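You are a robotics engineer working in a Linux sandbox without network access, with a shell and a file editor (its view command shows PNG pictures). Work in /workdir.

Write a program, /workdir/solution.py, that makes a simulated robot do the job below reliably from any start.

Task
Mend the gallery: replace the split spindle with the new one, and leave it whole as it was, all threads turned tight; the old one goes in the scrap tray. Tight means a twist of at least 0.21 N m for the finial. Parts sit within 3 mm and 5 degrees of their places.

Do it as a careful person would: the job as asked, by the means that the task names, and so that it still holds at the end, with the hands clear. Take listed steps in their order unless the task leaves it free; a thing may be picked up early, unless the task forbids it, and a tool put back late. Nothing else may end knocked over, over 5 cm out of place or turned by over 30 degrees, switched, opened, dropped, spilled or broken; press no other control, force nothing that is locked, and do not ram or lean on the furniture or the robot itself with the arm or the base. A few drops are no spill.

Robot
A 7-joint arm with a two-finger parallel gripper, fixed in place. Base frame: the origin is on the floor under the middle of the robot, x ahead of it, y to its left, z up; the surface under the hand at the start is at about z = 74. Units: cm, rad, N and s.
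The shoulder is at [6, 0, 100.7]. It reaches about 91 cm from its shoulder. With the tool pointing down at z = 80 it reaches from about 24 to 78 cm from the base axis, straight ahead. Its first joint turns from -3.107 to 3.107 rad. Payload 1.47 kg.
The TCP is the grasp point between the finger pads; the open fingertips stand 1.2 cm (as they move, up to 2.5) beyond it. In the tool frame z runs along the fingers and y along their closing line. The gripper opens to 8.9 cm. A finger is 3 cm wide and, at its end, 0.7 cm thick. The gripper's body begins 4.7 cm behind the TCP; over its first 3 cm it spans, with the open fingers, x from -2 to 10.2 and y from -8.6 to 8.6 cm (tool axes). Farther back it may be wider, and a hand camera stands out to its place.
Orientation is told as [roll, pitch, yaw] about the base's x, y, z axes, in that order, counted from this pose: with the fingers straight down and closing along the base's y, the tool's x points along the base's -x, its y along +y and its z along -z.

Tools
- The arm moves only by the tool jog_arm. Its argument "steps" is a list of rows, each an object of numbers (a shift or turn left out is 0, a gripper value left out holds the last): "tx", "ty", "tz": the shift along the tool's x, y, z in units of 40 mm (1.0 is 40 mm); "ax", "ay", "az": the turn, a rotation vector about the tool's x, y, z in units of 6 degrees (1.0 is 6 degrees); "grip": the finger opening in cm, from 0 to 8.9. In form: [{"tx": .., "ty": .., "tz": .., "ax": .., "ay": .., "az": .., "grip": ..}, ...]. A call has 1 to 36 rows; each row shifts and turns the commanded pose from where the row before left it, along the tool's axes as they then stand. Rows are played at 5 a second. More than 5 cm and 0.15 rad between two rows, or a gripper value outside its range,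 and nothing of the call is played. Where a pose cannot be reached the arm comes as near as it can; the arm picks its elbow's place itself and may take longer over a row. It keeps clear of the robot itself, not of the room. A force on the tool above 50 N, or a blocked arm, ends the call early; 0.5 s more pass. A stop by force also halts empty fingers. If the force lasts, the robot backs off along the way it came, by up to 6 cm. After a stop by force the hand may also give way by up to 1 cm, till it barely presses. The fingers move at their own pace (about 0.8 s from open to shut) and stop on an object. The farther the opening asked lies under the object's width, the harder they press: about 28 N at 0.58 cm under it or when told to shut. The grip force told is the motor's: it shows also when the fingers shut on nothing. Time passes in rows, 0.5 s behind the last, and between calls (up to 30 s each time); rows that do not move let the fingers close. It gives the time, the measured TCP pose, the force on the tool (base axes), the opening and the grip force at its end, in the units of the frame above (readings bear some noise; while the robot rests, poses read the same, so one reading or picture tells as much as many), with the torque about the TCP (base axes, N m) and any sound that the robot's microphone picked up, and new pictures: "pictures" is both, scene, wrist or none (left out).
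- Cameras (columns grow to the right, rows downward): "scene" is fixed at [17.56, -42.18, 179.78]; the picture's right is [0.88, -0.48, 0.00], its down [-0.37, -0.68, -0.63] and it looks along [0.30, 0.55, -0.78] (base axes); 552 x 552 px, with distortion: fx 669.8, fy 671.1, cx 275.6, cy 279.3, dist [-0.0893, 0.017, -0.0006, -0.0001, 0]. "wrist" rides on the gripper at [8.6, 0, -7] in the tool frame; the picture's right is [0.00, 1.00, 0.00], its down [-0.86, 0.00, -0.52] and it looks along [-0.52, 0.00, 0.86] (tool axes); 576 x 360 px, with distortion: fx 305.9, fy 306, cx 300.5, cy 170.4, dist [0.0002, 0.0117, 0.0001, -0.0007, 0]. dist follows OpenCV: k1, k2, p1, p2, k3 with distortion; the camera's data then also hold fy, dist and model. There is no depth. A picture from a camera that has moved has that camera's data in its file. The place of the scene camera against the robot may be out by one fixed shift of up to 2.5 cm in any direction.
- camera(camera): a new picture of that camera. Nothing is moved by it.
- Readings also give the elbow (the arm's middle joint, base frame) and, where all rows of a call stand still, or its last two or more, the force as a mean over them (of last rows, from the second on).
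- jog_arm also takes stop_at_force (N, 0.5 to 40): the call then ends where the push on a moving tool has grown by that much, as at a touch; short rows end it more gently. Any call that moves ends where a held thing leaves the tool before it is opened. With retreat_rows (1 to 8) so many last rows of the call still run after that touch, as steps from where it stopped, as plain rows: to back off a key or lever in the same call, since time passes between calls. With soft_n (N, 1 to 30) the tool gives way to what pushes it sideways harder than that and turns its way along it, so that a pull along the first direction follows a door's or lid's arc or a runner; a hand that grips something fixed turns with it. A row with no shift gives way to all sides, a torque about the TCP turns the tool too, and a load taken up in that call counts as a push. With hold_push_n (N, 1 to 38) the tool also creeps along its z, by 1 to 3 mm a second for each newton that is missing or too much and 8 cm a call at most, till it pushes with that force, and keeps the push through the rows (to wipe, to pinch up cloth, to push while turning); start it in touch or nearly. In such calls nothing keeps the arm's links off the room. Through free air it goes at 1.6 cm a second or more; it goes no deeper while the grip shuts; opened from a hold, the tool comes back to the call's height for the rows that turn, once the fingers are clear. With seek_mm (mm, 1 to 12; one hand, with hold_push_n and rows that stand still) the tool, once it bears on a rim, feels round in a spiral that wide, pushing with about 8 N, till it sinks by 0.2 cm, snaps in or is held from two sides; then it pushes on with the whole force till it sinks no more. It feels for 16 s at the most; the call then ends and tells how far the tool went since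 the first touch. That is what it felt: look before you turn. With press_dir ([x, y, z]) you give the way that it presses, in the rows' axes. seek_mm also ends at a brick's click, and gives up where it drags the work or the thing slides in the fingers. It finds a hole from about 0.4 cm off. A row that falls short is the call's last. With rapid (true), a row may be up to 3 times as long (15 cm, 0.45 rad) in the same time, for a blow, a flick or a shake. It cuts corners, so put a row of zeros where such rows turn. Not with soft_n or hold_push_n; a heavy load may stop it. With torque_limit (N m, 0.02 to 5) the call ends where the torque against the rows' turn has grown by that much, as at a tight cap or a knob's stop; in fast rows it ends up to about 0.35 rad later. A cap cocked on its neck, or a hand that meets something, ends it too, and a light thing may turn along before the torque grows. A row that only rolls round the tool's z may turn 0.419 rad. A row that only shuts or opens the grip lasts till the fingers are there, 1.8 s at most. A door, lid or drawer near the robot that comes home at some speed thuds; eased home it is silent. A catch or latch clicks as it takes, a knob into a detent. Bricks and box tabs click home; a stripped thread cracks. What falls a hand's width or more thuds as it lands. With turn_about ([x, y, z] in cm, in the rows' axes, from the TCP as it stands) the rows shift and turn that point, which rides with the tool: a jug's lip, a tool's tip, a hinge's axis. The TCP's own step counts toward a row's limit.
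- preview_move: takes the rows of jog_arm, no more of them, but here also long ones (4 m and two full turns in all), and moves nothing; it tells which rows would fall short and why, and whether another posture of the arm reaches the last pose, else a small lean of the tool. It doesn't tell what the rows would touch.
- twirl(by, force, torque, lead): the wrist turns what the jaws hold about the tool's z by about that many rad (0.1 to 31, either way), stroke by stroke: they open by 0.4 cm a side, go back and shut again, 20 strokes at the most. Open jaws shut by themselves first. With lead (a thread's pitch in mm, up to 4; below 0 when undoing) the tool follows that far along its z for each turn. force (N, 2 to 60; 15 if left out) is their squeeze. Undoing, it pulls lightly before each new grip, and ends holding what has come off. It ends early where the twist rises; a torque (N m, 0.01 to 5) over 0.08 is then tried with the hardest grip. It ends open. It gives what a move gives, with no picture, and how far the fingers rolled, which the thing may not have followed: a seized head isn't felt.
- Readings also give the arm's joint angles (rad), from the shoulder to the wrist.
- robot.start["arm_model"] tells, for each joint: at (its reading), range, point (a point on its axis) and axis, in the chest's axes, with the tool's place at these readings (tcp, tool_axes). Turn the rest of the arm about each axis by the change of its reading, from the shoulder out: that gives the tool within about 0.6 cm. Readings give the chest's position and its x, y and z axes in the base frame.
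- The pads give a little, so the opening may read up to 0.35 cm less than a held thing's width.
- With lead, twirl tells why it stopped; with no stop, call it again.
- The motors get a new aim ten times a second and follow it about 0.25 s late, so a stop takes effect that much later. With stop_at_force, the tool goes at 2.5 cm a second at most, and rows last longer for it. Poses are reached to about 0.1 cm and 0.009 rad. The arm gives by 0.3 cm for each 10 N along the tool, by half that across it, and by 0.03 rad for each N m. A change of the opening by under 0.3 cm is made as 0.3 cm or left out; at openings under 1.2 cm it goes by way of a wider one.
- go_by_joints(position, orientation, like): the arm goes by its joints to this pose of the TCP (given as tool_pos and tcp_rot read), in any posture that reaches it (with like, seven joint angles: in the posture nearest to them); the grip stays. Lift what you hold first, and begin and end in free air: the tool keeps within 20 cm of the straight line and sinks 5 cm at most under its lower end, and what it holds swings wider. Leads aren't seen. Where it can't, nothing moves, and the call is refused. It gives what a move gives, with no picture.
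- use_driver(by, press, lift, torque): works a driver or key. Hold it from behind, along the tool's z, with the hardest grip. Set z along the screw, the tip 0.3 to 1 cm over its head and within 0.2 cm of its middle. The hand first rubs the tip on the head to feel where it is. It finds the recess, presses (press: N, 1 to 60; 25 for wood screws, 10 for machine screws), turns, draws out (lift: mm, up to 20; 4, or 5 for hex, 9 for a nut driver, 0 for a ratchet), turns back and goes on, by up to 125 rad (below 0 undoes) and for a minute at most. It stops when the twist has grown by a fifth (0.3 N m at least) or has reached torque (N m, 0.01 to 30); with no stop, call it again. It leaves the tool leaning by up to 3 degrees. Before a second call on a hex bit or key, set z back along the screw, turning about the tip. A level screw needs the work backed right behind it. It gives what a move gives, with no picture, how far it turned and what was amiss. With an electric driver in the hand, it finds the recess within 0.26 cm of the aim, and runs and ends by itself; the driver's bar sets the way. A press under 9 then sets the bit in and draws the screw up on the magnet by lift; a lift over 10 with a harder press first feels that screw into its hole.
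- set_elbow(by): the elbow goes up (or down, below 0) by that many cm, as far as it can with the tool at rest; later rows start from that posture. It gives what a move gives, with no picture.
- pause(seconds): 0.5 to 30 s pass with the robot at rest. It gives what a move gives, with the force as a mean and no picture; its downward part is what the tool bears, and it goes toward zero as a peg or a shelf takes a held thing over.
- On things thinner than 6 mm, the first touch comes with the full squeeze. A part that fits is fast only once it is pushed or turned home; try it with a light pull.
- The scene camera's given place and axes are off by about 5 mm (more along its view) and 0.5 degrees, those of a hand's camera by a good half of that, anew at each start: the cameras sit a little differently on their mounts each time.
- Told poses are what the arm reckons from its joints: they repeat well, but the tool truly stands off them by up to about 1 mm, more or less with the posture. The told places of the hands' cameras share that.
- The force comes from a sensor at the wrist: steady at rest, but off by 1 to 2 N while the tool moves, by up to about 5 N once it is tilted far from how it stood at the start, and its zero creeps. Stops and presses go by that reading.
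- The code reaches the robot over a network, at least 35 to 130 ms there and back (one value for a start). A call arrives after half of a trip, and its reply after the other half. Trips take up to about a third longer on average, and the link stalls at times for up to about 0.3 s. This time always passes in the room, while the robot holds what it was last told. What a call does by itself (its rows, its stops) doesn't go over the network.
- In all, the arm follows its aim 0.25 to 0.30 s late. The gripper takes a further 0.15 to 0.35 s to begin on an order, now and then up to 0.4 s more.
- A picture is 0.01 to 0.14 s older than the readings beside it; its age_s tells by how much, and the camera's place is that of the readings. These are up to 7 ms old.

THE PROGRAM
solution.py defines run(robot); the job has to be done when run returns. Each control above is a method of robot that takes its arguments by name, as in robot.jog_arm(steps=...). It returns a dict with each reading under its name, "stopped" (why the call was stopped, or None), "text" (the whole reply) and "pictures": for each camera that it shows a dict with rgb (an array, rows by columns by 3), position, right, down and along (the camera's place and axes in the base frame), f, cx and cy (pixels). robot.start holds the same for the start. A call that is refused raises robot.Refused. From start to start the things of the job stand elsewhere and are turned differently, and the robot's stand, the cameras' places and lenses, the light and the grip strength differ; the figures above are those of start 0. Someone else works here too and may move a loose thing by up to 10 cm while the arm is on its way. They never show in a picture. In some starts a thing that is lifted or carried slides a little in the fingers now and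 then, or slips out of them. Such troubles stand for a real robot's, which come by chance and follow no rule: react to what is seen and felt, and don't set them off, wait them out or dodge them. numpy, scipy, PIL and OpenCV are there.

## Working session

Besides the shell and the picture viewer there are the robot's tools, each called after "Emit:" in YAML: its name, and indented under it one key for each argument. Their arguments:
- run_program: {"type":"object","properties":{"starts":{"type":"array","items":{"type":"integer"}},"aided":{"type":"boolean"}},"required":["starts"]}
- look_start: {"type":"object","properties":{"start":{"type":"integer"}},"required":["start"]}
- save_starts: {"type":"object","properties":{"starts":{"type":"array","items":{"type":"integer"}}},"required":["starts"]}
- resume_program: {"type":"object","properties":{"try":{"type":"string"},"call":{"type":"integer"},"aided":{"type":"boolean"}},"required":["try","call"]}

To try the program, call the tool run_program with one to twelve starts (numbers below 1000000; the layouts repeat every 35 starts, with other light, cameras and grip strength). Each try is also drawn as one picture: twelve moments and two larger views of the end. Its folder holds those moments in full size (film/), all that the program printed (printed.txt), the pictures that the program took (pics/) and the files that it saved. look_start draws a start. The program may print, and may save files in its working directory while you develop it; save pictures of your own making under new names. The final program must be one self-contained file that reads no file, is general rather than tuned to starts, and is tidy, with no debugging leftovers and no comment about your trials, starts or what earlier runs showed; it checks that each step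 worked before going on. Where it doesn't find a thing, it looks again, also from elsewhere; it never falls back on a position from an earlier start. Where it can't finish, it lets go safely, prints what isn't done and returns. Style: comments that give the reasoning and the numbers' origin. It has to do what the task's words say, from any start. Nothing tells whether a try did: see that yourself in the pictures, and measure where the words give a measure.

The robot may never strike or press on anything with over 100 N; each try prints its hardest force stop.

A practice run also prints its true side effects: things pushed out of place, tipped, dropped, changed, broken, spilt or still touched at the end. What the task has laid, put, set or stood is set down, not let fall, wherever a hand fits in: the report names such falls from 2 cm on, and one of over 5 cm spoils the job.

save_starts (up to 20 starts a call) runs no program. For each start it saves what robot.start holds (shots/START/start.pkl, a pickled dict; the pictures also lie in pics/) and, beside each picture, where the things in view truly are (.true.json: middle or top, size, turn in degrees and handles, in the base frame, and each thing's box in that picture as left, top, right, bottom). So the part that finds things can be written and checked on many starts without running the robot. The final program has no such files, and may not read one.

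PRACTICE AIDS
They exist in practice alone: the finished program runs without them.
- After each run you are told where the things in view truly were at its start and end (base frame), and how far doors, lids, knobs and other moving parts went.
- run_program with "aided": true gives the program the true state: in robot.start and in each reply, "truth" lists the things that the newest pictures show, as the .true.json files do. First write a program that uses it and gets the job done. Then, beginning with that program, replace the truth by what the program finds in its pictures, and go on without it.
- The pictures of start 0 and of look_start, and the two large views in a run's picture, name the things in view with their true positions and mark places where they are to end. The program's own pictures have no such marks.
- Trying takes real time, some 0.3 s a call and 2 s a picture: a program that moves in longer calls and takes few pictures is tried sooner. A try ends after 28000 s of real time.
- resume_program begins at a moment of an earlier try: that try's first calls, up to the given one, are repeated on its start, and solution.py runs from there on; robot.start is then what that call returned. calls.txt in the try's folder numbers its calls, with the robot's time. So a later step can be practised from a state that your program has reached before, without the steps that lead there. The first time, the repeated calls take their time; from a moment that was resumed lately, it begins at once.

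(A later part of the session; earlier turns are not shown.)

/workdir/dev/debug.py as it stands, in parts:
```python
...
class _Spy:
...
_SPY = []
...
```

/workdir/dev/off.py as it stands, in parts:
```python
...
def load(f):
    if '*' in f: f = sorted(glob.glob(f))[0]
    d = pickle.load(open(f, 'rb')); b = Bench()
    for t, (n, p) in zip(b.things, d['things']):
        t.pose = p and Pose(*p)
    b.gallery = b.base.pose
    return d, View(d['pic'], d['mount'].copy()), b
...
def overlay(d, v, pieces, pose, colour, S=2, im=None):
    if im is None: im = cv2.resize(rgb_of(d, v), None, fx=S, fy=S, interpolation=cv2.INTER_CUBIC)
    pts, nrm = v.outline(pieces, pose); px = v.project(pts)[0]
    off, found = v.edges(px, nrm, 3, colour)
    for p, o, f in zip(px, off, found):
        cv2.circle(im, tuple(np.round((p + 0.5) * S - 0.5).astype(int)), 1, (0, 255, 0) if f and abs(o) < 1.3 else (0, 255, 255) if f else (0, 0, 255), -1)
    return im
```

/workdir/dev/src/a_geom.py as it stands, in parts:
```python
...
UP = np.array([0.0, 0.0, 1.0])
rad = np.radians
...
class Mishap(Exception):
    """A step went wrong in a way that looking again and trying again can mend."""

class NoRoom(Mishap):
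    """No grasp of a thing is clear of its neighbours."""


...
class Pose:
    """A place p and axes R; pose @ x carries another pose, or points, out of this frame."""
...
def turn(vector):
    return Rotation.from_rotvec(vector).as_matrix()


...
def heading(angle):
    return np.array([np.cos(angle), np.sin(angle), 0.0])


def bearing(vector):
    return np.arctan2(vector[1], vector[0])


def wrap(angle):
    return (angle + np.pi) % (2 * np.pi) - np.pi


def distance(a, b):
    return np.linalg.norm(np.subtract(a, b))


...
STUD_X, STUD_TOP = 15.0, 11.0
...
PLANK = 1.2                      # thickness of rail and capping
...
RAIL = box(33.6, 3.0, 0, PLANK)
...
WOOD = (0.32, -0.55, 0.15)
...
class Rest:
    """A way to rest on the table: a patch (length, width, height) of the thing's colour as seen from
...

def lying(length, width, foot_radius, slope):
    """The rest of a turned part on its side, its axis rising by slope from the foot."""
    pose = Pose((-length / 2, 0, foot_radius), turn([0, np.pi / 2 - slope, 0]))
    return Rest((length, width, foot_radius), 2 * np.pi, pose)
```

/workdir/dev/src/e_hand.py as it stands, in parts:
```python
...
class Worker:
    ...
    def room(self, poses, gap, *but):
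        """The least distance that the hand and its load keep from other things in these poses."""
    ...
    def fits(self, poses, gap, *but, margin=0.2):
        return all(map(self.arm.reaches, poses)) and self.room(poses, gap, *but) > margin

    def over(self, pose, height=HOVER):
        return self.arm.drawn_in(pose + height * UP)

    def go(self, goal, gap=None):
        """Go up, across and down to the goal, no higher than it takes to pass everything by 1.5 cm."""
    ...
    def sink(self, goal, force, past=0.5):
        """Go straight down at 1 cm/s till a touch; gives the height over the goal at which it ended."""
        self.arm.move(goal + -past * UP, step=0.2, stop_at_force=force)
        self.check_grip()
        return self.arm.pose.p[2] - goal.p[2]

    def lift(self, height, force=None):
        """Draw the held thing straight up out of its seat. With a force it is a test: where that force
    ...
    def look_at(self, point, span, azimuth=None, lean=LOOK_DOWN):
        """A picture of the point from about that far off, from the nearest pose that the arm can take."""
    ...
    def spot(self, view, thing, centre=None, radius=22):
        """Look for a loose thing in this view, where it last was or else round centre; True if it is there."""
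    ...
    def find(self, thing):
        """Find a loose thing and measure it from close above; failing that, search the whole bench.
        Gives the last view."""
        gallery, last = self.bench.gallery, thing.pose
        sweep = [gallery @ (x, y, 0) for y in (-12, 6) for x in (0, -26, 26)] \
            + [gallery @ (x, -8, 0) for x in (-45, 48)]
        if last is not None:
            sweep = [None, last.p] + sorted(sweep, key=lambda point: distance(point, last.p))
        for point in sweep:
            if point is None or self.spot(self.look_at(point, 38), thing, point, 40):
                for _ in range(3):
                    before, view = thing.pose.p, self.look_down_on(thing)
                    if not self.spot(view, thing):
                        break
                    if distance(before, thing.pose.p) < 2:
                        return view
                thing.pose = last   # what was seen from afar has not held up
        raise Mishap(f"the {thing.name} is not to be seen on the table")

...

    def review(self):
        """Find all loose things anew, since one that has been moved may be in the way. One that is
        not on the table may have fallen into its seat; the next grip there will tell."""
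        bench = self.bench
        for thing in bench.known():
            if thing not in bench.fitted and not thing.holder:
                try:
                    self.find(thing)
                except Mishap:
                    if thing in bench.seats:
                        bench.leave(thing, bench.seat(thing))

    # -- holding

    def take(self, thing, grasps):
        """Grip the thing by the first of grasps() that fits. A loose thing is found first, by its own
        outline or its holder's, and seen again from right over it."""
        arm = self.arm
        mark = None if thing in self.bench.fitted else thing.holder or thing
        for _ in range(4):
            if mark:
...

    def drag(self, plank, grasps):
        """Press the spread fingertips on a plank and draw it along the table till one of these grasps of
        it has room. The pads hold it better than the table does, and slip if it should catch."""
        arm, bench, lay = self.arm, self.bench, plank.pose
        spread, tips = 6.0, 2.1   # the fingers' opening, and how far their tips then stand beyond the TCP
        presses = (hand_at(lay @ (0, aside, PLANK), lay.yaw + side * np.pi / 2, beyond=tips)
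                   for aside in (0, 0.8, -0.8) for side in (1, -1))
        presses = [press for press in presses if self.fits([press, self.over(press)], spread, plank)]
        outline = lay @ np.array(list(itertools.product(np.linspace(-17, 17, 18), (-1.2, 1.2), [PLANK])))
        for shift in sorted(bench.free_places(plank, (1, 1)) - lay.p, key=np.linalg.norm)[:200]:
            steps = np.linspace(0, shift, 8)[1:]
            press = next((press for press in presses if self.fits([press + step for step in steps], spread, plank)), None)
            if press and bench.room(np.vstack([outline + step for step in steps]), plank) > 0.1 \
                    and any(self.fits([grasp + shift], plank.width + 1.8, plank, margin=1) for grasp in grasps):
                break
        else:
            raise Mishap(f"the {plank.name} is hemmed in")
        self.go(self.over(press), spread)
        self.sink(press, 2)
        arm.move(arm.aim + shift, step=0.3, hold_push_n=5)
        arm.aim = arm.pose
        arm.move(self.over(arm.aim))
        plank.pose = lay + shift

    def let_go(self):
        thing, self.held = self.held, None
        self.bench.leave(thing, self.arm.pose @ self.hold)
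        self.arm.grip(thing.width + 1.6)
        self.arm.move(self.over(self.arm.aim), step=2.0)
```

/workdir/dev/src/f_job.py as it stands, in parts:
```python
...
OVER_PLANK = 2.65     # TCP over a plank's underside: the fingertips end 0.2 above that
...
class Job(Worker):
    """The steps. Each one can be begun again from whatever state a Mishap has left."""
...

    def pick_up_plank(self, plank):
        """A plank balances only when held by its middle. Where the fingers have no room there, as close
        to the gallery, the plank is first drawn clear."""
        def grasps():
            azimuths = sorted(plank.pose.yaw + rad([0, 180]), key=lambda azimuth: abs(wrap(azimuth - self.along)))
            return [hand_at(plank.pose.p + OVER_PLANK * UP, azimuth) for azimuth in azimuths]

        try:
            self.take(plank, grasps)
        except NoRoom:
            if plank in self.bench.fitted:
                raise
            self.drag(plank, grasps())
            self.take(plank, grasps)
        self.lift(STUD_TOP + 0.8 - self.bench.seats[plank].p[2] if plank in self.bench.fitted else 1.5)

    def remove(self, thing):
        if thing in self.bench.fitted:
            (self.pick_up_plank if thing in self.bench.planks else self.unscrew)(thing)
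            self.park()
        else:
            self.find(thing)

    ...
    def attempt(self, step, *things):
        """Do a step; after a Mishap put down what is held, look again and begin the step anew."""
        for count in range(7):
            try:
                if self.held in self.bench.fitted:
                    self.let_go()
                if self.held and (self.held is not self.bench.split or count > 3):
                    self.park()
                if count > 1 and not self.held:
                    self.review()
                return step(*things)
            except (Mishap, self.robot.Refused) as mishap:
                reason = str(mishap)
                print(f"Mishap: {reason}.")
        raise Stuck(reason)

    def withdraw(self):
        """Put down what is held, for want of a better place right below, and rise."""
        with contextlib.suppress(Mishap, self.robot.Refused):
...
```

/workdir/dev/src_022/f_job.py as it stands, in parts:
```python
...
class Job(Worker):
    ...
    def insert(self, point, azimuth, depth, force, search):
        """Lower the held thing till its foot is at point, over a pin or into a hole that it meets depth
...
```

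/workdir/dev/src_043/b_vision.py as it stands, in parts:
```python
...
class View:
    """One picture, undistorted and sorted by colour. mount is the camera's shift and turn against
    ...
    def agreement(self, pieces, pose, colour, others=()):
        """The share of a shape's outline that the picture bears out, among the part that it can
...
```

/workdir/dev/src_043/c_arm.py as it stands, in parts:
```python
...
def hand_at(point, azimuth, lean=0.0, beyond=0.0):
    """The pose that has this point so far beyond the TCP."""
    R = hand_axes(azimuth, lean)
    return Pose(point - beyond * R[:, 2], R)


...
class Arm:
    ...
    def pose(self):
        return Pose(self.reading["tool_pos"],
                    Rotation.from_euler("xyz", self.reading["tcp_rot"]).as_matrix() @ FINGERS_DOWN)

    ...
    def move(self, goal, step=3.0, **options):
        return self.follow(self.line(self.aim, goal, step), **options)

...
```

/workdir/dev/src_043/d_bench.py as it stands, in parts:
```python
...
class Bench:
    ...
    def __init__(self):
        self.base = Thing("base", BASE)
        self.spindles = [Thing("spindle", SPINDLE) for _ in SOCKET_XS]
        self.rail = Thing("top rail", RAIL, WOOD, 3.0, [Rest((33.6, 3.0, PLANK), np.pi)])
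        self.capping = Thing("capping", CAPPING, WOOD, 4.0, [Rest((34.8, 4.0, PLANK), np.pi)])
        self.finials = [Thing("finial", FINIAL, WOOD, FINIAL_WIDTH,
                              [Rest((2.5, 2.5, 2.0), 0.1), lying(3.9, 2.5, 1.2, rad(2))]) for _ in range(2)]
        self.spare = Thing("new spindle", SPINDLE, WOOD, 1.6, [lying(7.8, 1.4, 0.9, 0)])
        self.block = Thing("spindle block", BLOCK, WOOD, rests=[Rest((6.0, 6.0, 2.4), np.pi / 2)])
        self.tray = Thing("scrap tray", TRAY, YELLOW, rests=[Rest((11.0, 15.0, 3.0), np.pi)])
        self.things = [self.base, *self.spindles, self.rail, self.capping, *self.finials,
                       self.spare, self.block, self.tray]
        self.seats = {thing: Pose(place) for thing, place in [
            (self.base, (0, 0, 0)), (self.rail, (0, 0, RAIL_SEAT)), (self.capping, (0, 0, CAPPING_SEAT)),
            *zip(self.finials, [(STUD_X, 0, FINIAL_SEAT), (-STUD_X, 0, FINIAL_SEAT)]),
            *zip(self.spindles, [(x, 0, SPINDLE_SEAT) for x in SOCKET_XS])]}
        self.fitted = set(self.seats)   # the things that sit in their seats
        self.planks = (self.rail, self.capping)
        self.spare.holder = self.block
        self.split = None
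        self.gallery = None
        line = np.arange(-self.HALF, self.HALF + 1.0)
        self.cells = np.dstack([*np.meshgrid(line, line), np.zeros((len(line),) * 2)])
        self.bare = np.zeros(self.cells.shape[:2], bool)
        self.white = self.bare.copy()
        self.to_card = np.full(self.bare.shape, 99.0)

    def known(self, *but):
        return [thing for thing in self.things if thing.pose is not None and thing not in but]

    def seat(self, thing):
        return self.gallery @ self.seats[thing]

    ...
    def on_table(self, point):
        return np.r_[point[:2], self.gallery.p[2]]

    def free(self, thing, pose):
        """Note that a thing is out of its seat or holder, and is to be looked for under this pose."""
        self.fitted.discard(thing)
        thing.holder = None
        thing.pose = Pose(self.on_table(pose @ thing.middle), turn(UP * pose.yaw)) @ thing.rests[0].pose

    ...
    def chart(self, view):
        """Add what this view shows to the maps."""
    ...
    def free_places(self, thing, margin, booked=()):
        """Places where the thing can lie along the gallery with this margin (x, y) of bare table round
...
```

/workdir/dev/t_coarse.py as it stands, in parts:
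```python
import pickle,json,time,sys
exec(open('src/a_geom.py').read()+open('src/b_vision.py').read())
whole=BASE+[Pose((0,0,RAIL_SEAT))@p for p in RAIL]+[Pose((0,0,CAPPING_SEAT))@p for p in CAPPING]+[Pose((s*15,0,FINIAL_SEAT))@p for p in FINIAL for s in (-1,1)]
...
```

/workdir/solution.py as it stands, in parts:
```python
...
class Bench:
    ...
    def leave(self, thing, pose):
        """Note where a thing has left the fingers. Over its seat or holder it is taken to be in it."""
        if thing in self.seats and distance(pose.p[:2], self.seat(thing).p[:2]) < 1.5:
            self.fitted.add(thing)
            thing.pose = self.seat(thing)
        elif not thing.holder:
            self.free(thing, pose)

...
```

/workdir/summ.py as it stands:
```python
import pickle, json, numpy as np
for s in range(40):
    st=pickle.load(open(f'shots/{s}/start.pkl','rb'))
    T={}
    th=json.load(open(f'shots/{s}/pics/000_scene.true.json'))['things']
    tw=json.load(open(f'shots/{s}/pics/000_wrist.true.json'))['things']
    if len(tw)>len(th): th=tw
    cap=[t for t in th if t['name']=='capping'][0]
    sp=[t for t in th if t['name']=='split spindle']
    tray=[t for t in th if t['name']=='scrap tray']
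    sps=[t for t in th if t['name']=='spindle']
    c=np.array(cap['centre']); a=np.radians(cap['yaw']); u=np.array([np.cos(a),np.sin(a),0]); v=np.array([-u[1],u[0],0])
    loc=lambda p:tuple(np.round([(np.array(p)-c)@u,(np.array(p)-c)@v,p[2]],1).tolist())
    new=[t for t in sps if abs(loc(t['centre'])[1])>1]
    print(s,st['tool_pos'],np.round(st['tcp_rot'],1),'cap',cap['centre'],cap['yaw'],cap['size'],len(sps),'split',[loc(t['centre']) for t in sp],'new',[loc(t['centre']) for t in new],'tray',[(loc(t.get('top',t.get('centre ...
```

```bash
cd /workdir/dev; python3 summ.py 043 | cut -c1-260; cd ../runs/043_start104024; n=$(grep -n "MISHAP 213" log.txt | cut -d: -f1); sed -n "$((n-8)),+40p" log.txt | cut -c1-260 | grep -v "jog_arm 3 "
```

```text
start32 U U U fit:s-0.00 0.02 put:s0.09 -0.11 put:s0.09 -0.10 scr:s0.10 T0.26@0.02/56>54 scr:s0.09 T0.28@0.03/62>40
start49 U 
    [HAND remove/park #63 finial -0.02 -0.01 -0.36 tilt 0/0] U U fit:s-0.01 0.01 put:s0.14 -0.11 put:s0.10 -0.09 scr:s0.11 T0.30@-0.01/31>24 scr:s-0.18 T0.29@-0.03/28>14
start53 U 
    [HAND scrap/lift #162 split 0.98 0.03 1.01 tilt 77/60] 
    MOVED 162 336.700 scrap tray [62.0, 1.0, 75.7] [62.5, 1.0, 75.7] -90.000 fit:s0.00 0.01 put:s0.08 -0.08 U put:s0.11 -0.10 scr:s0.08 T0.30@-0.00/28>22 scr:s0.09 T0.28@-0.02/21>14
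start61 U U U fit:s0.01 -0.02 put:s0.09 -0.10 put:s0.09 -0.08 scr:s0.09 seek(-0.2,0.1,-0.7) T0.34@-0.04/50>30 scr:s0.11 seek(-0.1,0.1,-0.6) T0.30@-0.02/31>27
start62 U U U fit:s-0.01 0.18 put:s0.09 -0.11 put:s0.10 -0.12 
    [HAND screw_on/sound #301 finial -0.01 -0.01 -0.72 tilt 0/0] scr:s-0.59 T0.29@0.03/46>45 scr:s0.02 
    TEXT 410 813.900 ['the tool went since the first touch: [0.0, -0.01, -0.08]'] seekFAIL(0.0,0.0,-0.6) 
    [HAND screw_on/sound #412 finial 0.53 0.25 -0.38 tilt 0/0] T0.28@0.05/45>36
start1005 U U fit:s0.00 -0.02 
    MISHAP 249 538.100 the fingers met something over the top rail [47.94 28.87 82.12] put:s0.14 -0.10 put:s0.09 -0.10 U scr:s0.08 
    TEXT 332 701.200 ['the tool went since the first touch: [-0.01, 0.0, -0.05]'] seekFAIL(0.0,0.1,-0.6) T0.28@0.04/49>48 scr:s0.08 seek(-0.0,0.2,-0.7) T0.32@0.05/38>30
start104024 U 
    TEXT 123 261.600 ['heard: thud'] 
    DROP capping [48.41 24.61 90.44] 
    MISHAP 124 263.300 the capping has slipped out of the fingers [48.41 24.61 90.44] U fit:s-0.02 0.03 
    TEXT 213 417.600 ['stopped in row 4: the held thing left the tool; the commanded pose is now the measured one'] 
    MISHAP 213 417.600 the top rail has slipped out of the fingers [36.09 15.98 87.52] 
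    MISHAP 246 466.400 the top rail is not to be seen on the table [ 43.19  67.99 101.49] 
    MISHAP 279 516.400 the top rail is not to be seen on the table [ 43.3   68.   101.45] 
    MISHAP 305 556.700 the fingers did not close on the top rail [52.91 26.07 89.55] U 
    MISHAP 343 617.900 the top rail is not to be seen on the table [ 42.   -20.14 101.64] 
    MISHAP 366 655.600 the fingers did not close on the top rail [52.94 26.1  89.48] 
    TEXT 385 681.100 ['out of reach, approached as far as the arm can: row 3 (row 3: joint 1 at its end (1 is at the shoulder); short by 1.7 cm and 0.0 ra U 
    MISHAP 404 717.800 the top rail is not to be seen on the table [ 42.02 -20.24 101.64] 
    MISHAP 430 758.100 the fingers did not close on the top rail [52.9  26.05 89.56] 
    MISHAP 466 814.800 the top rail is not to be seen on the table [ 42.11 -20.15 101.74] 
    MISHAP 492 854.800 the fingers did not close on the top rail [52.99 26.09 89.66] U 
    MISHAP 530 917.700 the top rail is not to be seen on the table [ 41.98 -20.18 101.59] 
    MISHAP 556 958.300 the fingers did not close on the top rail [52.98 26.12 89.59]
start105001 U U 
    TEXT 135 288.700 ['stopped in row 6: the held thing left the tool; the commanded pose is now the measured one'] 
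    MISHAP 135 288.700 the top rail has slipped out of the fingers [53.05 35.92 86.01] U fit:s-0.02 0.02 
    TEXT 222 429.400 ['heard: thud'] 
    [HAND put_on/sound #222 top 0.41 -4.62 13.44 tilt 180/0] 
    DROP top rail [49.58 33.53 90.1 ] 
    MISHAP 223 431.000 the top rail has slipped out of the fingers [49.58 33.53 90.1 ] put:s0.10 -0.10 put:s0.12 -0.10 scr:s0.08 seek(-0.2,-0.0,-0.7) T0.32@-0.01/31>27 U scr:s-0.29 T0.29@-0.02/27>24
start108014 U U fit:s-0.01 0.01 put:s0.10 0.19 
    [HAND put_on/sound #237 capping 0.03 -6.51 13.58 tilt 180/0] 
    DROP capping [49.1  24.41 90.21] 
    MISHAP 238 461.200 the capping has slipped out of the fingers [49.1  24.41 90.21] put:s0.08 -0.09 U scr:s0.14 T0.31@-0.01/48>29 scr:s0.11 T0.29@-0.02/-4>-8
start110009 U U 
    TEXT 140 290.700 ['heard: thud'] 
    [HAND remove/park #140 top 0.04 0.16 13.79 tilt 0/0] 
    DROP top rail [46.97 22.39 90.42] 
    MISHAP 141 292.100 the top rail has slipped out of the fingers [46.97 22.39 90.42] fit:s-0.01 0.00 
    MISHAP 200 391.100 the hand cannot get at the top rail [43.43 22.41 90.12] 
    DRAG [43.93 22.03 82.49] [43.97 22.01 73.99] put:s0.08 -0.11 put:s0.12 -0.11 scr:s0.11 T0.29@0.04/64>50 scr:s0.08 T0.28@0.03/64>51
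  #211 jog_arm 1  414.400 [36.05, 16.04, 76.66] F [-0.2, 0.3, 0.3] M [-0.14, -0.01, -0.03] gap 3.000 27.100 q [1.0, 0.0, -0.5, 2.7, 0.0, 0.4, -1.1] 
GRIPPED top rail 0 None
> lift 211 414.400
  #212 jog_arm 4 {'stop_at_force': 7} 415.800 [36.05, 16.03, 78.17] F [-0.1, 0.4, -0.6] M [-0.05, -0.01, 0.0] gap 3.000 28.400 q [1.0, -0.0, -0.5, 2.7, -0.0, 0.5, -1.1] 
> sound 212 415.800
  #213 jog_arm 16  417.600 [36.09, 15.98, 87.52] F [-0.1, 0.5, 0.4] M [-0.06, -0.02, 0.0] gap 0.000 23.100 q [1.0, -0.3, -0.5, 2.6, -0.2, 0.8, -0.9] ['stopped in row 4: the held thing left the tool; the commanded pose is now the measured one']
TEXT 213 417.600 ['stopped in row 4: the held thing left the tool; the commanded pose is now the measured one']
MISHAP 213 417.600 the top rail has slipped out of the fingers [36.09 15.98 87.52]
TRUTH []
> put_on top rail 213 417.600
> take top rail 213 417.600
> find top rail 213 417.600
  #214 jog_arm 16  421.400 [34.83, 15.99, 90.52] F [-0.4, 0.5, 0.4] M [-0.05, -0.02, -0.02] gap 8.880 0.000 q [0.5, -0.7, 0.1, 2.9, -0.2, 0.6, 0.8] 
  #216 picture v016__on_pick_up_plank_take_find_look_down_on
> spot top rail 216 422.600
SPOT top rail not seen
  #217 jog_arm 9  425.300 [32.95, 14.37, 101.54] F [0.1, 0.0, 0.3] M [0.01, 0.06, 0.01] gap 8.880 0.000 q [0.7, -1.1, -0.2, 2.9, -0.3, 0.8, 0.2] 
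  #219 picture v017_put_on_pick_up_plank_take_find
> spot top rail 219 426.600
SPOT top rail not seen
  #220 jog_arm 4  428.400 [38.14, 24.01, 101.53] F [0.4, 0.1, 0.6] M [-0.01, 0.09, 0.01] gap 8.880 0.100 q [0.8, -0.6, -0.2, 2.7, -0.2, 0.6, 0.1] 
  #222 picture v018_put_on_pick_up_plank_take_find
> spot top rail 222 429.600
SPOT top rail not seen
  #223 jog_arm 7  431.900 [37.52, 0.02, 101.5] F [0.0, 0.6, 0.6] M [-0.04, 0.07, -0.03] gap 8.880 0.000 q [0.3, -1.1, -0.3, 2.9, -0.4, 0.8, 0.3] 
  #225 picture v019_put_on_pick_up_plank_take_find
> spot top rail 225 433.200
SPOT top rail not seen
  #226 jog_arm 9  436.100 [55.83, 24.58, 101.55] F [0.3, 0.2, 0.6] M [-0.03, 0.11, -0.01] gap 8.880 0.000 q [0.7, -0.1, -0.3, 2.2, -0.0, 0.5, 0.0] 
  #228 picture v020_put_on_pick_up_plank_take_find
> spot top rail 228 437.300
SPOT top rail not seen
  #229 jog_arm 8  439.900 [55.51, 0.1, 101.53] F [-0.1, 0.5, 0.6] M [-0.03, 0.05, -0.02] gap 8.880 0.100 q [0.5, -0.3, -0.5, 2.4, -0.3, 0.5, 0.2] 
  #231 picture v021_put_on_pick_up_plank_take_find
```

View /workdir/runs/043_start104024/film.png

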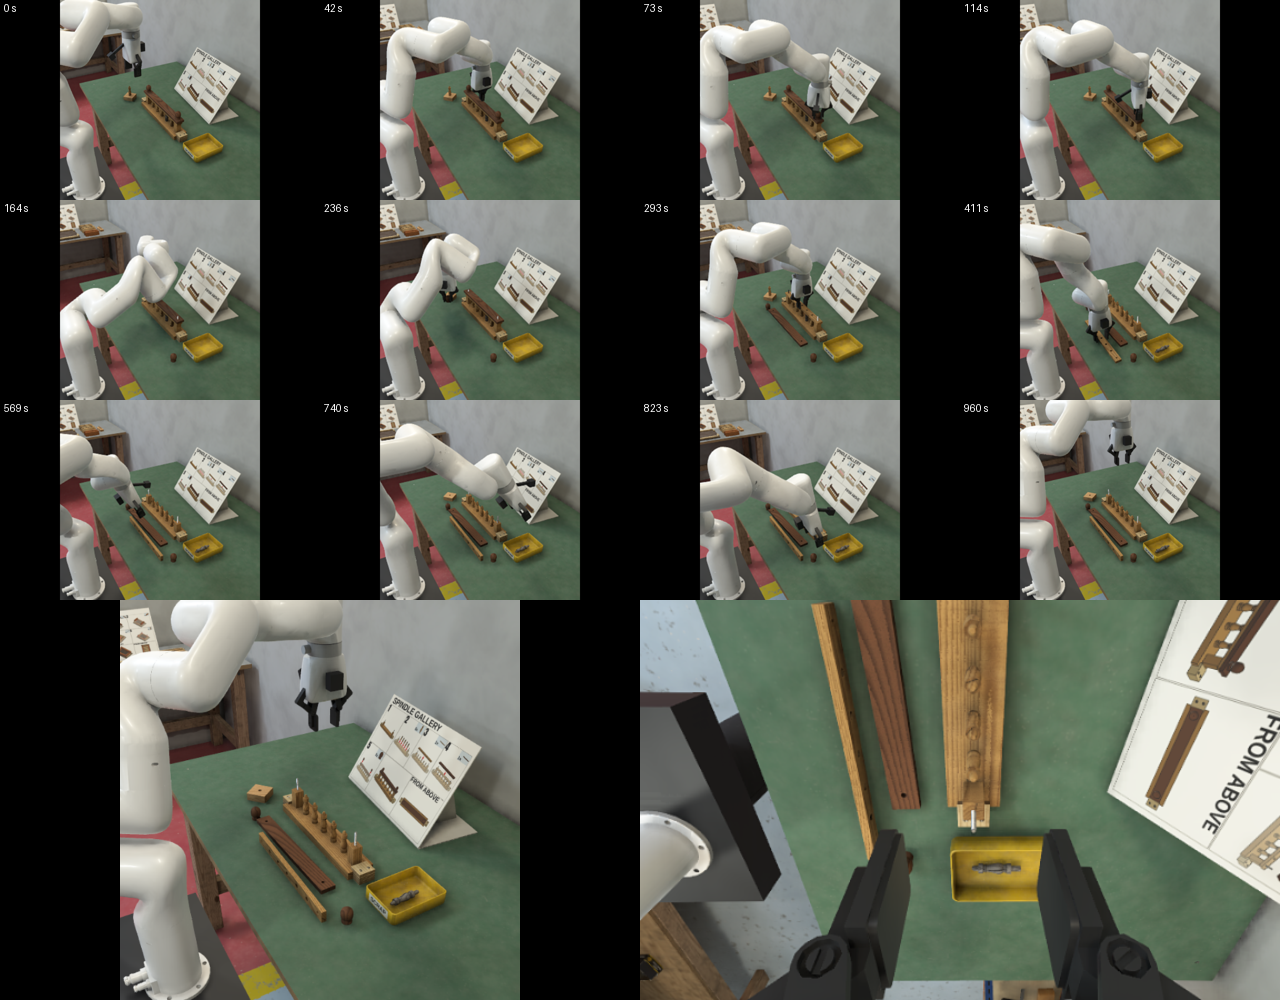

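```bash
cd /workdir/runs/043_start1005; n=$(grep -n "MISHAP 249" log.txt | cut -d: -f1); sed -n "$((n-22)),+34p" log.txt | cut -c1-230 | grep -v "jog_arm 3 "; cat /workdir/dev/off.py
```

```text
  #235 jog_arm 1  519.500 [58.04, 30.9, 81.26] F [0.2, 0.1, 0.0] M [0.0, 0.03, -0.02] gap 3.250 0.000 q [0.4, 0.6, 0.1, 1.6, -0.1, 0.9, 0.6] 
> put_on top rail 236 520.800
> take top rail 236 520.800
> find top rail 236 520.800
  #237 jog_arm 8  523.200 [44.25, 28.96, 90.04] F [0.1, 0.1, -0.1] M [0.0, -0.04, -0.04] gap 8.840 0.100 q [0.6, -0.1, 0.1, 2.4, -0.8, 0.5, 1.4] 
  #239 picture v012__on_pick_up_plank_take_find_look_down_on
> spot top rail 239 524.400
SPOT top rail [48.   28.92 74.57] err [-0.   -0.08 -0.03] yaw -90.200 (-90.0, 0) agree 1.000
  #240 jog_arm 18  528.900 [47.96, 28.94, 82.07] F [0.4, 0.1, 0.0] M [-0.01, 0.05, -0.01] gap 4.840 0.000 q [0.6, 0.3, -0.0, 2.1, 0.0, 0.7, -1.0] 
  #242 picture v013_put_on_pick_up_plank_take_stays
> spot top rail 242 530.100
SPOT top rail [47.89 29.02 74.57] err [-0.11  0.02 -0.03] yaw -90.100 (-90.0, 0) agree 1.000
  #243 jog_arm 1  531.100 [47.95, 28.94, 79.57] F [0.0, 0.0, -0.1] M [0.01, 0.01, 0.0] gap 4.840 0.100 q [0.6, 0.4, -0.0, 2.1, 0.0, 0.7, -1.0] 
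  #245 jog_arm 1  533.100 [48.09, 28.91, 79.59] F [0.1, 0.1, -0.1] M [-0.01, 0.01, -0.01] gap 4.840 0.000 q [0.6, 0.4, -0.0, 2.1, 0.0, 0.7, -1.0] 
  #247 jog_arm 1  535.200 [47.94, 28.95, 79.6] F [0.2, 0.0, -0.1] M [0.0, 0.02, -0.01] gap 4.840 0.100 q [0.6, 0.4, -0.0, 2.1, 0.0, 0.7, -1.0] 
  #248 jog_arm 6 {'stop_at_force': 5} 537.100 [48.0, 28.92, 77.48] F [-0.5, -0.4, 1.3] M [0.01, 0.06, 0.0] gap 4.870 0.700 q [0.6, 0.4, -0.0, 2.1, 0.0, 0.6, -1.0] ["stopped in row 6: the force on the tool changed by as much as was
  #249 jog_arm 2  538.100 [47.94, 28.87, 82.12] F [0.3, 0.0, 0.3] M [-0.01, 0.05, -0.01] gap 4.840 0.100 q [0.6, 0.3, -0.0, 2.1, 0.0, 0.8, -1.0] 
MISHAP 249 538.100 the fingers met something over the top rail [47.94 28.87 82.12]
TRUTH [('spindle', [58.0, 46.0, 78.5], -90.0, 0), ('spindle', [58.0, 41.0, 78.5], -90.0, 0), ('spindle', [58.0, 36.0, 78.5], -90.0, 0), ('spindle', [58.0, 31.0, 78.5], -115.0, 0), ('spindle', [58.0, 26.0, 78.5], -90.0, 0), ('top r
> put_on top rail 249 538.100
> take top rail 249 538.100
> find top rail 249 538.100
  #250 jog_arm 18  542.400 [44.45, 28.97, 90.07] F [0.2, 0.1, 0.1] M [-0.01, 0.0, -0.04] gap 8.840 0.000 q [0.6, -0.1, 0.1, 2.4, -0.8, 0.5, 1.4] 
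  #252 picture v014__on_pick_up_plank_take_find_look_down_on
> spot top rail 252 543.600
SPOT top rail [44.92 23.7  74.57] err [-0.08 -0.1  -0.03] yaw 89.600 (-90.0, 0) agree 1.000
  #255 picture v015__on_pick_up_plank_take_find_look_down_on
import sys, pickle, glob
sys.path.insert(0, '/workdir')
from solution import *
np.set_printoptions(precision=2, suppress=True, linewidth=200)
def load(f):
    if '*' in f: f = sorted(glob.glob(f))[0]
    d = pickle.load(open(f, 'rb')); b = Bench()
    for t, (n, p) in zip(b.things, d['things']):
        t.pose = p and Pose(*p)
    b.gallery = b.base.pose
    return d, View(d['pic'], d['mount'].copy()), b
def rgb_of(d, v):
    return cv2.undistort(np.asarray(d['pic']['rgb'], np.uint8), v.K, np.array(d['pic'].get('dist', [0] * 5), float))[..., ::-1].copy()
def overlay(d, v, pieces, pose, colour, S=2, im=None):
    if im is None: im = cv2.resize(rgb_of(d, v), None, fx=S, fy=S, interpolation=cv2.INTER_CUBIC)
    pts, nrm = v.outline(pieces, pose); px = v.project(pts)[0]
    off, found = v.edges(px, nrm, 3, colour)
    for p, o, f in zip(px, off, found):
        cv2.circle(im, tuple(np.round((p + 0.5) * S - 0.5).astype(int)), 1, (0, 255, 0) if f and abs(o) < 1.3 else (0, 255, 255) if f else (0, 0, 255), -1)
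    return im
```

```bash
cd /workdir/dev; python3 - <<'EOF'
def sub(path, old, new):
    s = open(path).read(); assert s.count(old) == 1, (path, old, s.count(old)); open(path, 'w').write(s.replace(old, new))
sub('src/a_geom.py', '''def lying(length''', '''def flat_or_on_edge(length, width):
    """The rests of a plank. Its holes go right through, so either face may be up."""
    return [Rest((length, width, PLANK), np.pi),
            Rest((length, PLANK + 0.4, width), np.pi, Pose((0, PLANK / 2, width / 2), turn([np.pi / 2, 0, 0])))]


def lying(length''')
sub('src/d_bench.py', "[Rest((33.6, 3.0, PLANK), np.pi)]", "flat_or_on_edge(33.6, 3.0)")
sub('src/d_bench.py', "[Rest((34.8, 4.0, PLANK), np.pi)]", "flat_or_on_edge(34.8, 4.0)")
EOF
./build.sh; cat > /tmp/t1.py <<'EOF'
import sys, time; sys.path.insert(0, '/workdir/dev')
from off import *
class W(Worker):
    def __init__(s, b): s.bench = b
fs = sorted(glob.glob('/workdir/runs/043_start104024/v0*.pkl'))[16:26]
ims = []
for f in fs:
    d, v, b = load(f); w = W(b); t = time.time()
    ok = w.spot(v, b.rail, radius=22 if 'down' in f else 40)
    print(f.split('/')[-1][:4], ok, b.rail.pose @ b.rail.middle, round(np.degrees(b.rail.pose.yaw), 1), b.rail.upright, v.agreement(RAIL, b.rail.pose, WOOD, b.known(b.rail)), round(time.time() - t, 1), [(t['centre'], t['yaw'], t['tilt']) for t in d['truth'] if t['name'] == 'top rail'])
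    ims.append(overlay(d, v, RAIL, b.rail.pose, WOOD, S=1))
cv2.imwrite('/tmp/o.png', np.vstack([np.hstack(ims[:2]), np.hstack(ims[2:4])]))
EOF
python3 /tmp/t1.py
```

```text
1407 /workdir/solution.py
v016 True [37.77 16.03 75.48] 90.0 False 1.0 0.6 []
v017 True [37.84 16.03 75.48] 90.0 False 1.0 0.9 []
v018 True [37.77 16.07 75.48] 90.0 False 0.9810126582278481 0.9 []
v019 True [37.73 15.98 75.48] 90.0 False 1.0 0.9 []
v020 True [37.78 22.94 75.48] 89.8 False 1.0 0.9 []
v021 True [36.81 16.05 74.58] -90.0 True 0.9565217391304348 0.0 []
v022 True [37.79 16.02 75.48] 90.0 False 0.993485342019544 0.5 []
v023 False [36.09 15.96 74.58] -89.8 True 0.03225806451612903 0.8 []
v024 False [36.09 15.96 74.58] -89.8 True 0.0 0.8 []
v025 False [36.09 15.96 74.58] -89.8 True None 0.7 []
```

View /tmp/o.png

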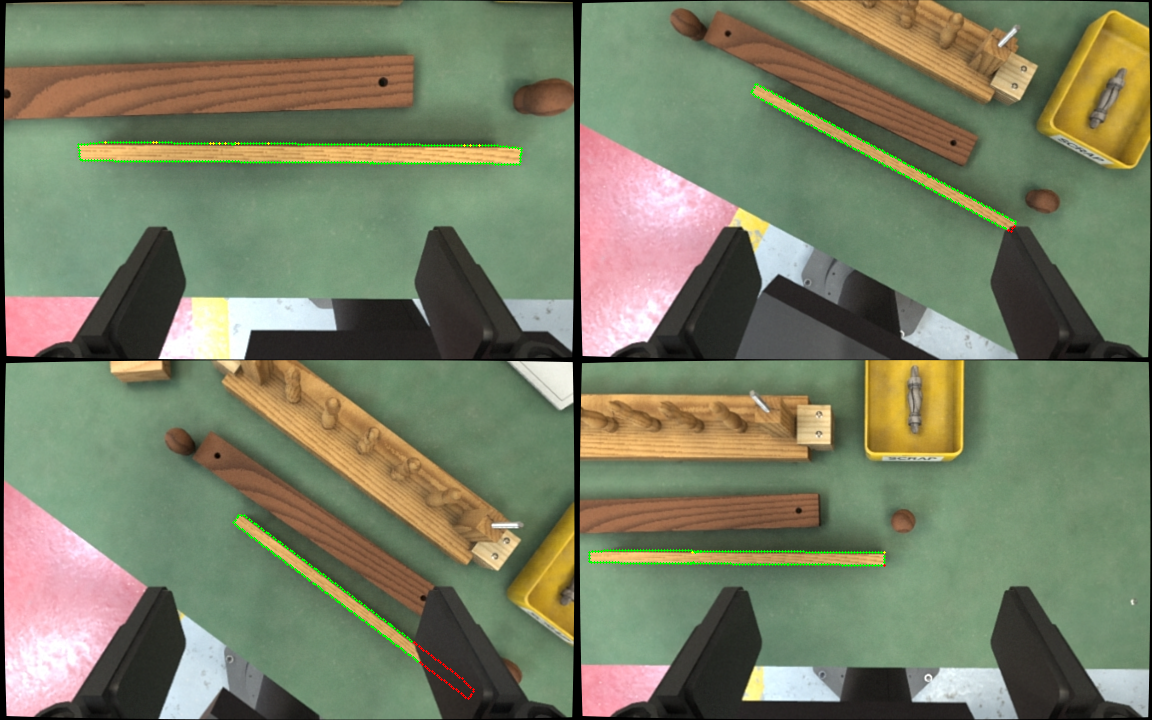

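```bash
cd /workdir/dev; python3 - <<'EOF'
s = open('src/e_hand.py').read()
a, b = s.index('    def drag(self, plank, grasps):'), s.index('    def let_go(self):')
s = s[:a] + '''    def drag(self, plank, grasps):
        """Press the spread fingertips on a plank and draw it along the table till one of these grasps of
        it has room. The pads hold it better than the table does, and one on its edge rolls flat."""
        arm, bench = self.arm, self.bench
        spread, tips = 6.0, 2.1   # the fingers' opening, and how far their tips then stand beyond the TCP
        middle, across = bench.on_table(plank.pose @ plank.middle), heading(plank.pose.yaw + np.pi / 2)
        top = middle + (PLANK if plank.upright else plank.width) * UP
        presses = [hand_at(top + aside * across, bearing(side * across), beyond=tips)
                   for aside in (0, 0.8, -0.8) for side in (1, -1)]
        presses = [press for press in presses if self.fits([press, self.over(press)], spread, plank)]
        spine = plank.pose @ (plank.middle + np.linspace((-17, 0, 0), (17, 0, 0), 18))
        for shift in sorted(bench.free_places(plank, (1, 1)) - middle, key=np.linalg.norm)[:300]:
            steps = np.linspace(0, shift, 8)[1:]
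            press = next((pose for pose in presses if self.fits([pose + step for step in steps], spread, plank)), None)
            if press and (plank.upright or abs(shift @ across) > 2.5) \\
                    and bench.room(np.vstack([spine + step for step in steps]), plank) > 0.5 \\
                    and any(self.fits([grasp + shift], plank.width + 1.8, plank, margin=1) for grasp in grasps):
                break
        else:
            raise Mishap(f"the {plank.name} is hemmed in")
        self.go(self.over(press), spread)
        self.sink(press, 2)
        arm.move(arm.aim + shift, step=0.3, hold_push_n=5)
        arm.aim = arm.pose
        arm.move(self.over(arm.aim))
        bench.free(plank, plank.pose + shift)

''' + s[b:]
open('src/e_hand.py', 'w').write(s)
s = open('src/f_job.py').read()
a, b = s.index('    def pick_up_plank(self, plank):'), s.index('    def remove(self, thing):')
s = s[:a] + '''    def pick_up_plank(self, plank):
        """A plank balances only when held by its middle. Where the fingers have no room there, as close
        to the gallery, or where it stands on its edge, it is first drawn clear."""
        def grasps():
            point = plank.pose @ plank.middle + (OVER_PLANK - PLANK / 2) * UP
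            azimuths = sorted(plank.pose.yaw + rad([0, 180]), key=lambda azimuth: abs(wrap(azimuth - self.along)))
            return [hand_at(point, azimuth) for azimuth in azimuths]

        def take():
            self.take(plank, lambda: grasps() if plank.upright else [])

        try:
            take()
        except NoRoom:
            if plank in self.bench.fitted:
                raise
            self.drag(plank, grasps())
            take()
        self.lift(STUD_TOP + 0.8 - self.bench.seats[plank].p[2] if plank in self.bench.fitted else 1.5)

''' + s[b:]
open('src/f_job.py', 'w').write(s)
EOF
cat > exp4.py <<'EOF'

def run(robot):
    import glob
    RUN, CALL = '/workdir/runs/043_start104024', 213
    st = pickle.load(open('/workdir/shots/12/start.pkl', 'rb')); robot.start.setdefault('arm_model', st['arm_model'])
    spy = _Spy(robot); _SPY.append(spy); job = Job(spy); b = job.bench
    ds = [pickle.load(open(f, 'rb')) for f in sorted(glob.glob(RUN + '/v0*.pkl'))]
    d = next(d for d in ds if d['n'] > CALL)
    job.mount[:] = d['mount']
    for t, (n, p) in zip(b.things, d['things']): t.pose = p and Pose(*p); t.name = n
    b.gallery = b.base.pose
    b.split = next(t for t in b.spindles if t.name == 'split spindle'); b.seats[b.spare] = b.seats[b.split]; b.spare.holder = None
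    b.fitted = {t for t in b.things if t in b.seats and t.pose is not None and distance(t.pose.p, b.seat(t).p) < 0.01}
    for x in ds:
        if x['n'] < CALL: b.chart(View(x['pic'], job.mount))
    job.attempt(job.put_on, b.rail); job.attempt(job.put_on, b.capping); job.look_at(b.gallery.p, 40)
EOF
./build.sh debug exp4
```

```text
1565 /workdir/solution.py
```

Emit:
resume_program:
  try: "043_start104024"
  call: 213
  aided: true

```text
start 104024: the program ran to its end; ended at 588 s after 94 calls; force stops 0; side effects: none; picture: runs/044_start104024/film.png
truly, at the start (base frame, cm): spindle middle [53.0, 36.0, 78.5], turned -90.0 degrees; spindle middle [53.0, 31.0, 78.5], turned -90.0 degrees; spindle middle [53.0, 26.0, 78.5], turned -90.0 degrees; spindle middle [46.8, 54.2, 78.7], turned -55.0 degrees; spindle middle [53.0, 16.0, 78.5], turned -90.0 degrees; top rail middle [53.0, 26.0, 82.0], turned -90.0 degrees; capping middle [53.0, 26.0, 83.2], turned -90.0 degrees; finial middle [53.0, 41.0, 85.7], turned -90.0 degrees; finial middle [53.0, 11.0, 85.7], turned -90.0 degrees; split spindle middle [53.0, 21.0, 78.5], turned -90.0 degrees; scrap tray top [57.0, -4.0, 74.4], turned -90.0 degrees; spindle block middle [46.8, 54.2, 75.2], turned -50.0 degrees
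truly, at the end (base frame, cm): spindle middle [53.0, 36.0, 78.5], turned -90.0 degrees; spindle middle [53.0, 31.0, 78.5], turned -90.0 degrees; spindle middle [53.0, 26.0, 78.5], turned -90.0 degrees; spindle middle [53.0, 21.0, 78.5], turned -106.0 degrees; spindle middle [53.0, 16.0, 78.5], turned -90.0 degrees; top rail middle [53.1, 26.1, 82.0], turned -90.0 degrees; capping middle [53.0, 26.0, 83.2], turned -90.0 degrees; finial middle [40.9, 43.7, 75.9], turned -89.0 degrees; finial middle [42.1, -3.0, 75.9], turned -117.0 degrees; split spindle middle [56.6, -4.3, 75.3], turned -89.0 degrees; scrap tray top [57.0, -4.0, 74.4], turned -90.0 degrees; leaflet middle [83.7, 29.2, 87.3], turned -97.0 degrees; scrap tray middle [57.0, -4.0, 75.7], turned -90.0 degrees; spindle block middle [46.8, 54.2, 75.2], turned -50.0 degrees
DROP capping [47.24 25.19 90.09]
Mishap: the capping has slipped out of the fingers.
```

```bash
cd /workdir/runs/044_start104024; grep -v "jog_arm 3 " log.txt | sed -n '1,34p' | cut -c1-200; grep "DRAG\|MISHAP" log.txt
```

```text
> put_on top rail 0 0
> take top rail 0 0
> find top rail 0 0
  #1 jog_arm 16  421.900 [34.83, 15.93, 90.47] F [-0.2, 0.3, 0.7] M [-0.03, 0.02, -0.01] gap 8.880 0.100 q [0.5, -0.6, 0.1, 2.9, -0.2, 0.6, 0.8] 
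  #3 picture v000_ick_up_plank_take_take_find_look_down_on
> spot top rail 3 423.100
SPOT top rail [37.76 16.03 75.48] err None yaw 90.000 None agree 1.000
MISHAP 3 423.100 the hand cannot get at the top rail [34.84 15.94 90.46]
TRUTH []
> drag top rail 3 423.100
  #4 jog_arm 8  426.400 [37.73, 15.99, 84.55] F [-0.2, 0.6, 0.3] M [-0.09, -0.02, 0.0] gap 6.000 0.100 q [0.5, -0.2, -0.1, 2.6, -0.0, 0.7, 0.5] 
> sink 4 426.400
  #5 jog_arm 30 {'stop_at_force': 2} 432.900 [37.82, 16.07, 79.1] F [-0.2, 0.2, 0.7] M [-0.03, -0.03, 0.01] gap 6.000 0.200 q [0.5, -0.0, -0.1, 2.7, 0.0, 0.5, 0.5] ["stopped in row 29: the force on th
SINK 0.020 None
  #6 jog_arm 10 {'hold_push_n': 5} 435.500 [35.03, 16.05, 78.93] F [-0.2, 0.3, 0.2] M [-0.03, -0.04, 0.0] gap 6.000 0.200 q [0.5, -0.1, -0.0, 2.7, -0.0, 0.5, 0.5] 
  #7 jog_arm 2  436.600 [34.98, 16.13, 84.5] F [0.0, 0.7, 0.3] M [-0.08, 0.0, 0.0] gap 6.000 0.100 q [0.5, -0.3, -0.0, 2.7, -0.0, 0.7, 0.5] 
DRAG [34.98 16.13 84.5 ] [35.01 16.06 73.98]
> take top rail 7 436.600
> find top rail 7 436.600
  #8 jog_arm 8  438.800 [33.78, 16.07, 90.51] F [-0.1, 0.1, 0.8] M [0.01, 0.04, 0.01] gap 8.880 0.100 q [0.5, -0.7, 0.2, 2.9, -0.2, 0.6, 0.8] 
  #10 picture v001_ick_up_plank_take_take_find_look_down_on
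> spot top rail 10 440.000
SPOT top rail [35.61 16.01 74.58] err None yaw 90.000 None agree 1.000
  #11 jog_arm 18  444.500 [35.61, 15.98, 82.18] F [-0.2, 0.6, 0.2] M [-0.09, -0.03, 0.01] gap 4.800 0.100 q [1.0, -0.2, -0.5, 2.7, -0.2, 0.6, -0.9] 
  #13 picture v002_put_on_pick_up_plank_take_take_stays
> spot top rail 13 445.700
SPOT top rail [35.58 16.08 74.58] err None yaw 90.000 None agree 1.000
  #14 jog_arm 1  446.700 [35.6, 15.99, 79.61] F [-0.3, 0.4, 0.0] M [-0.06, -0.04, 0.01] gap 4.800 0.000 q [1.0, -0.1, -0.5, 2.7, -0.1, 0.5, -1.0] 
  #16 jog_arm 1  448.800 [35.53, 16.03, 79.67] F [-0.2, 0.2, 0.1] M [-0.02, -0.04, 0.01] gap 4.800 0.000 q [1.0, -0.1, -0.5, 2.7, -0.1, 0.5, -1.0] 
  #18 jog_arm 1  450.900 [35.69, 16.09, 79.56] F [-0.4, 0.3, 0.1] M [-0.03, -0.06, 0.01] gap 4.800 0.100 q [1.0, -0.1, -0.5, 2.7, -0.1, 0.5, -1.0] 
  #19 jog_arm 7 {'stop_at_force': 5} 452.900 [35.67, 16.0, 76.54] F [-0.2, 0.4, 0.1] M [-0.05, -0.05, 0.0] gap 4.800 0.100 q [1.0, 0.0, -0.5, 2.7, 0.0, 0.4, -1.1] 
  #21 jog_arm 1  455.600 [35.67, 15.99, 76.56] F [-0.1, 0.2, 0.2] M [-0.16, -0.03, 0.03] gap 3.000 27.700 q [1.0, 0.0, -0.5, 2.7, 0.0, 0.4, -1.1] 
GRIPPED top rail 0 None
> lift 21 455.600
MISHAP 3 423.100 the hand cannot get at the top rail [34.84 15.94 90.46]
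DRAG [34.98 16.13 84.5 ] [35.01 16.06 73.98]
MISHAP 52 512.200 the capping has slipped out of the fingers [47.24 25.19 90.09]
MISHAP 58 519.700 the hand cannot get at the capping [41.29 24.58 90.15]
DRAG [42.98 23.06 82.6 ] [43.   23.08 73.98]
```

```bash
cd /workdir/runs; python3 - <<'EOF'
import glob,re
for f in sorted(glob.glob('0[1-4]*/log.txt')):
    L=open(f).read().split('\n')
    for i,l in enumerate(L):
        if l.startswith('  #') and 'held thing left' in l:
            g=[j for j in range(i) if L[j].startswith('GRIPPED')]
            prev=[x for x in L[:g[-1]] if x.startswith('  #') and 'jog_arm' in x][-1] if g else ''
            p=lambda s:re.search(r' (\d+\.\d+) (\[[^\]]*\])',s).groups() if s else None
            print(f.split('/')[0], L[g[-1]][8:20] if g else '', 'gripped',p(prev),'left',p(l))
EOF
```

```text
015_start11  gripped None left ('229.000', '[44.32, 51.4, 90.1]')
015_start13  gripped None left ('330.700', '[57.43, 51.34, 91.53]')
015_start23  gripped None left ('353.800', '[57.01, 46.7, 90.14]')
015_start5  gripped None left ('336.700', '[57.62, 50.42, 92.89]')
022_start13  gripped None left ('1047.800', '[53.82, 54.24, 87.5]')
022_start6  gripped None left ('441.900', '[53.34, 36.03, 89.89]')
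027_start25 capping 0 ([ gripped ('372.300', '[58.13, 35.84, 85.25]') left ('374.800', '[58.13, 35.87, 88.47]')
027_start26 top rail 0 ( gripped ('390.400', '[37.04, 28.91, 76.6]') left ('393.100', '[36.96, 28.87, 87.38]')
029_start2027 capping 0 ([ gripped ('483.700', '[30.12, 14.89, 76.63]') left ('486.200', '[30.06, 14.83, 85.68]')
029_start24 capping 0 ([ gripped ('373.000', '[63.03, 31.03, 85.3]') left ('374.800', '[63.03, 31.02, 87.87]')
032_start49 top rail 0 ( gripped ('527.200', '[47.05, 30.04, 76.63]') left ('530.000', '[47.03, 30.05, 86.78]')
043_start104024 top rail 0 N gripped ('414.400', '[36.05, 16.04, 76.66]') left ('417.600', '[36.09, 15.98, 87.52]')
043_start105001 top rail 0 ( gripped ('287.100', '[53.06, 36.04, 84.05]') left ('288.700', '[53.05, 35.92, 86.01]')
```

```bash
cd /workdir/dev; python3 - <<'EOF'
def sub(path, old, new):
    s = open(path).read(); assert s.count(old) == 1, (path, old, s.count(old)); open(path, 'w').write(s.replace(old, new))
s = open('src/e_hand.py').read()
a, b = s.index('    def review(self):'), s.index('    # -- holding')
s = s[:a] + '''    def review(self):
        """Find all loose things anew, since one that has been moved may be in the way."""
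        for thing in self.bench.known():
            if thing not in self.bench.fitted and not thing.holder:
                with contextlib.suppress(Mishap):
                    self.find(thing)

''' + s[b:]
open('src/e_hand.py', 'w').write(s)
sub('src/e_hand.py', 'raise Mishap(f"the {thing.name} is not to be seen on the table")', 'raise NotSeen(f"the {thing.name} is not to be seen on the table")')
sub('src/a_geom.py', '''class NoRoom(Mishap):''', '''class NotSeen(Mishap):
    """A loose thing was not found anywhere on the table."""


class NoRoom(Mishap):''')
sub('src/f_job.py', '''                print(f"Mishap: {reason}.")
''', '''                print(f"Mishap: {reason}.")
                if isinstance(mishap, NotSeen):
                    for thing in things:   # it may have fallen onto its studs; the next grip there will tell
                        self.bench.leave(thing, self.bench.seat(thing))
''')
EOF
./build.sh; python3 -m pyflakes /workdir/solution.py 2>&1 | head; awk 'length > 120' /workdir/solution.py; diff -r src_034 src | grep -c "^[<>]"
```

```text
1416 /workdir/solution.py
python3.13: No module named pyflakes
123
```

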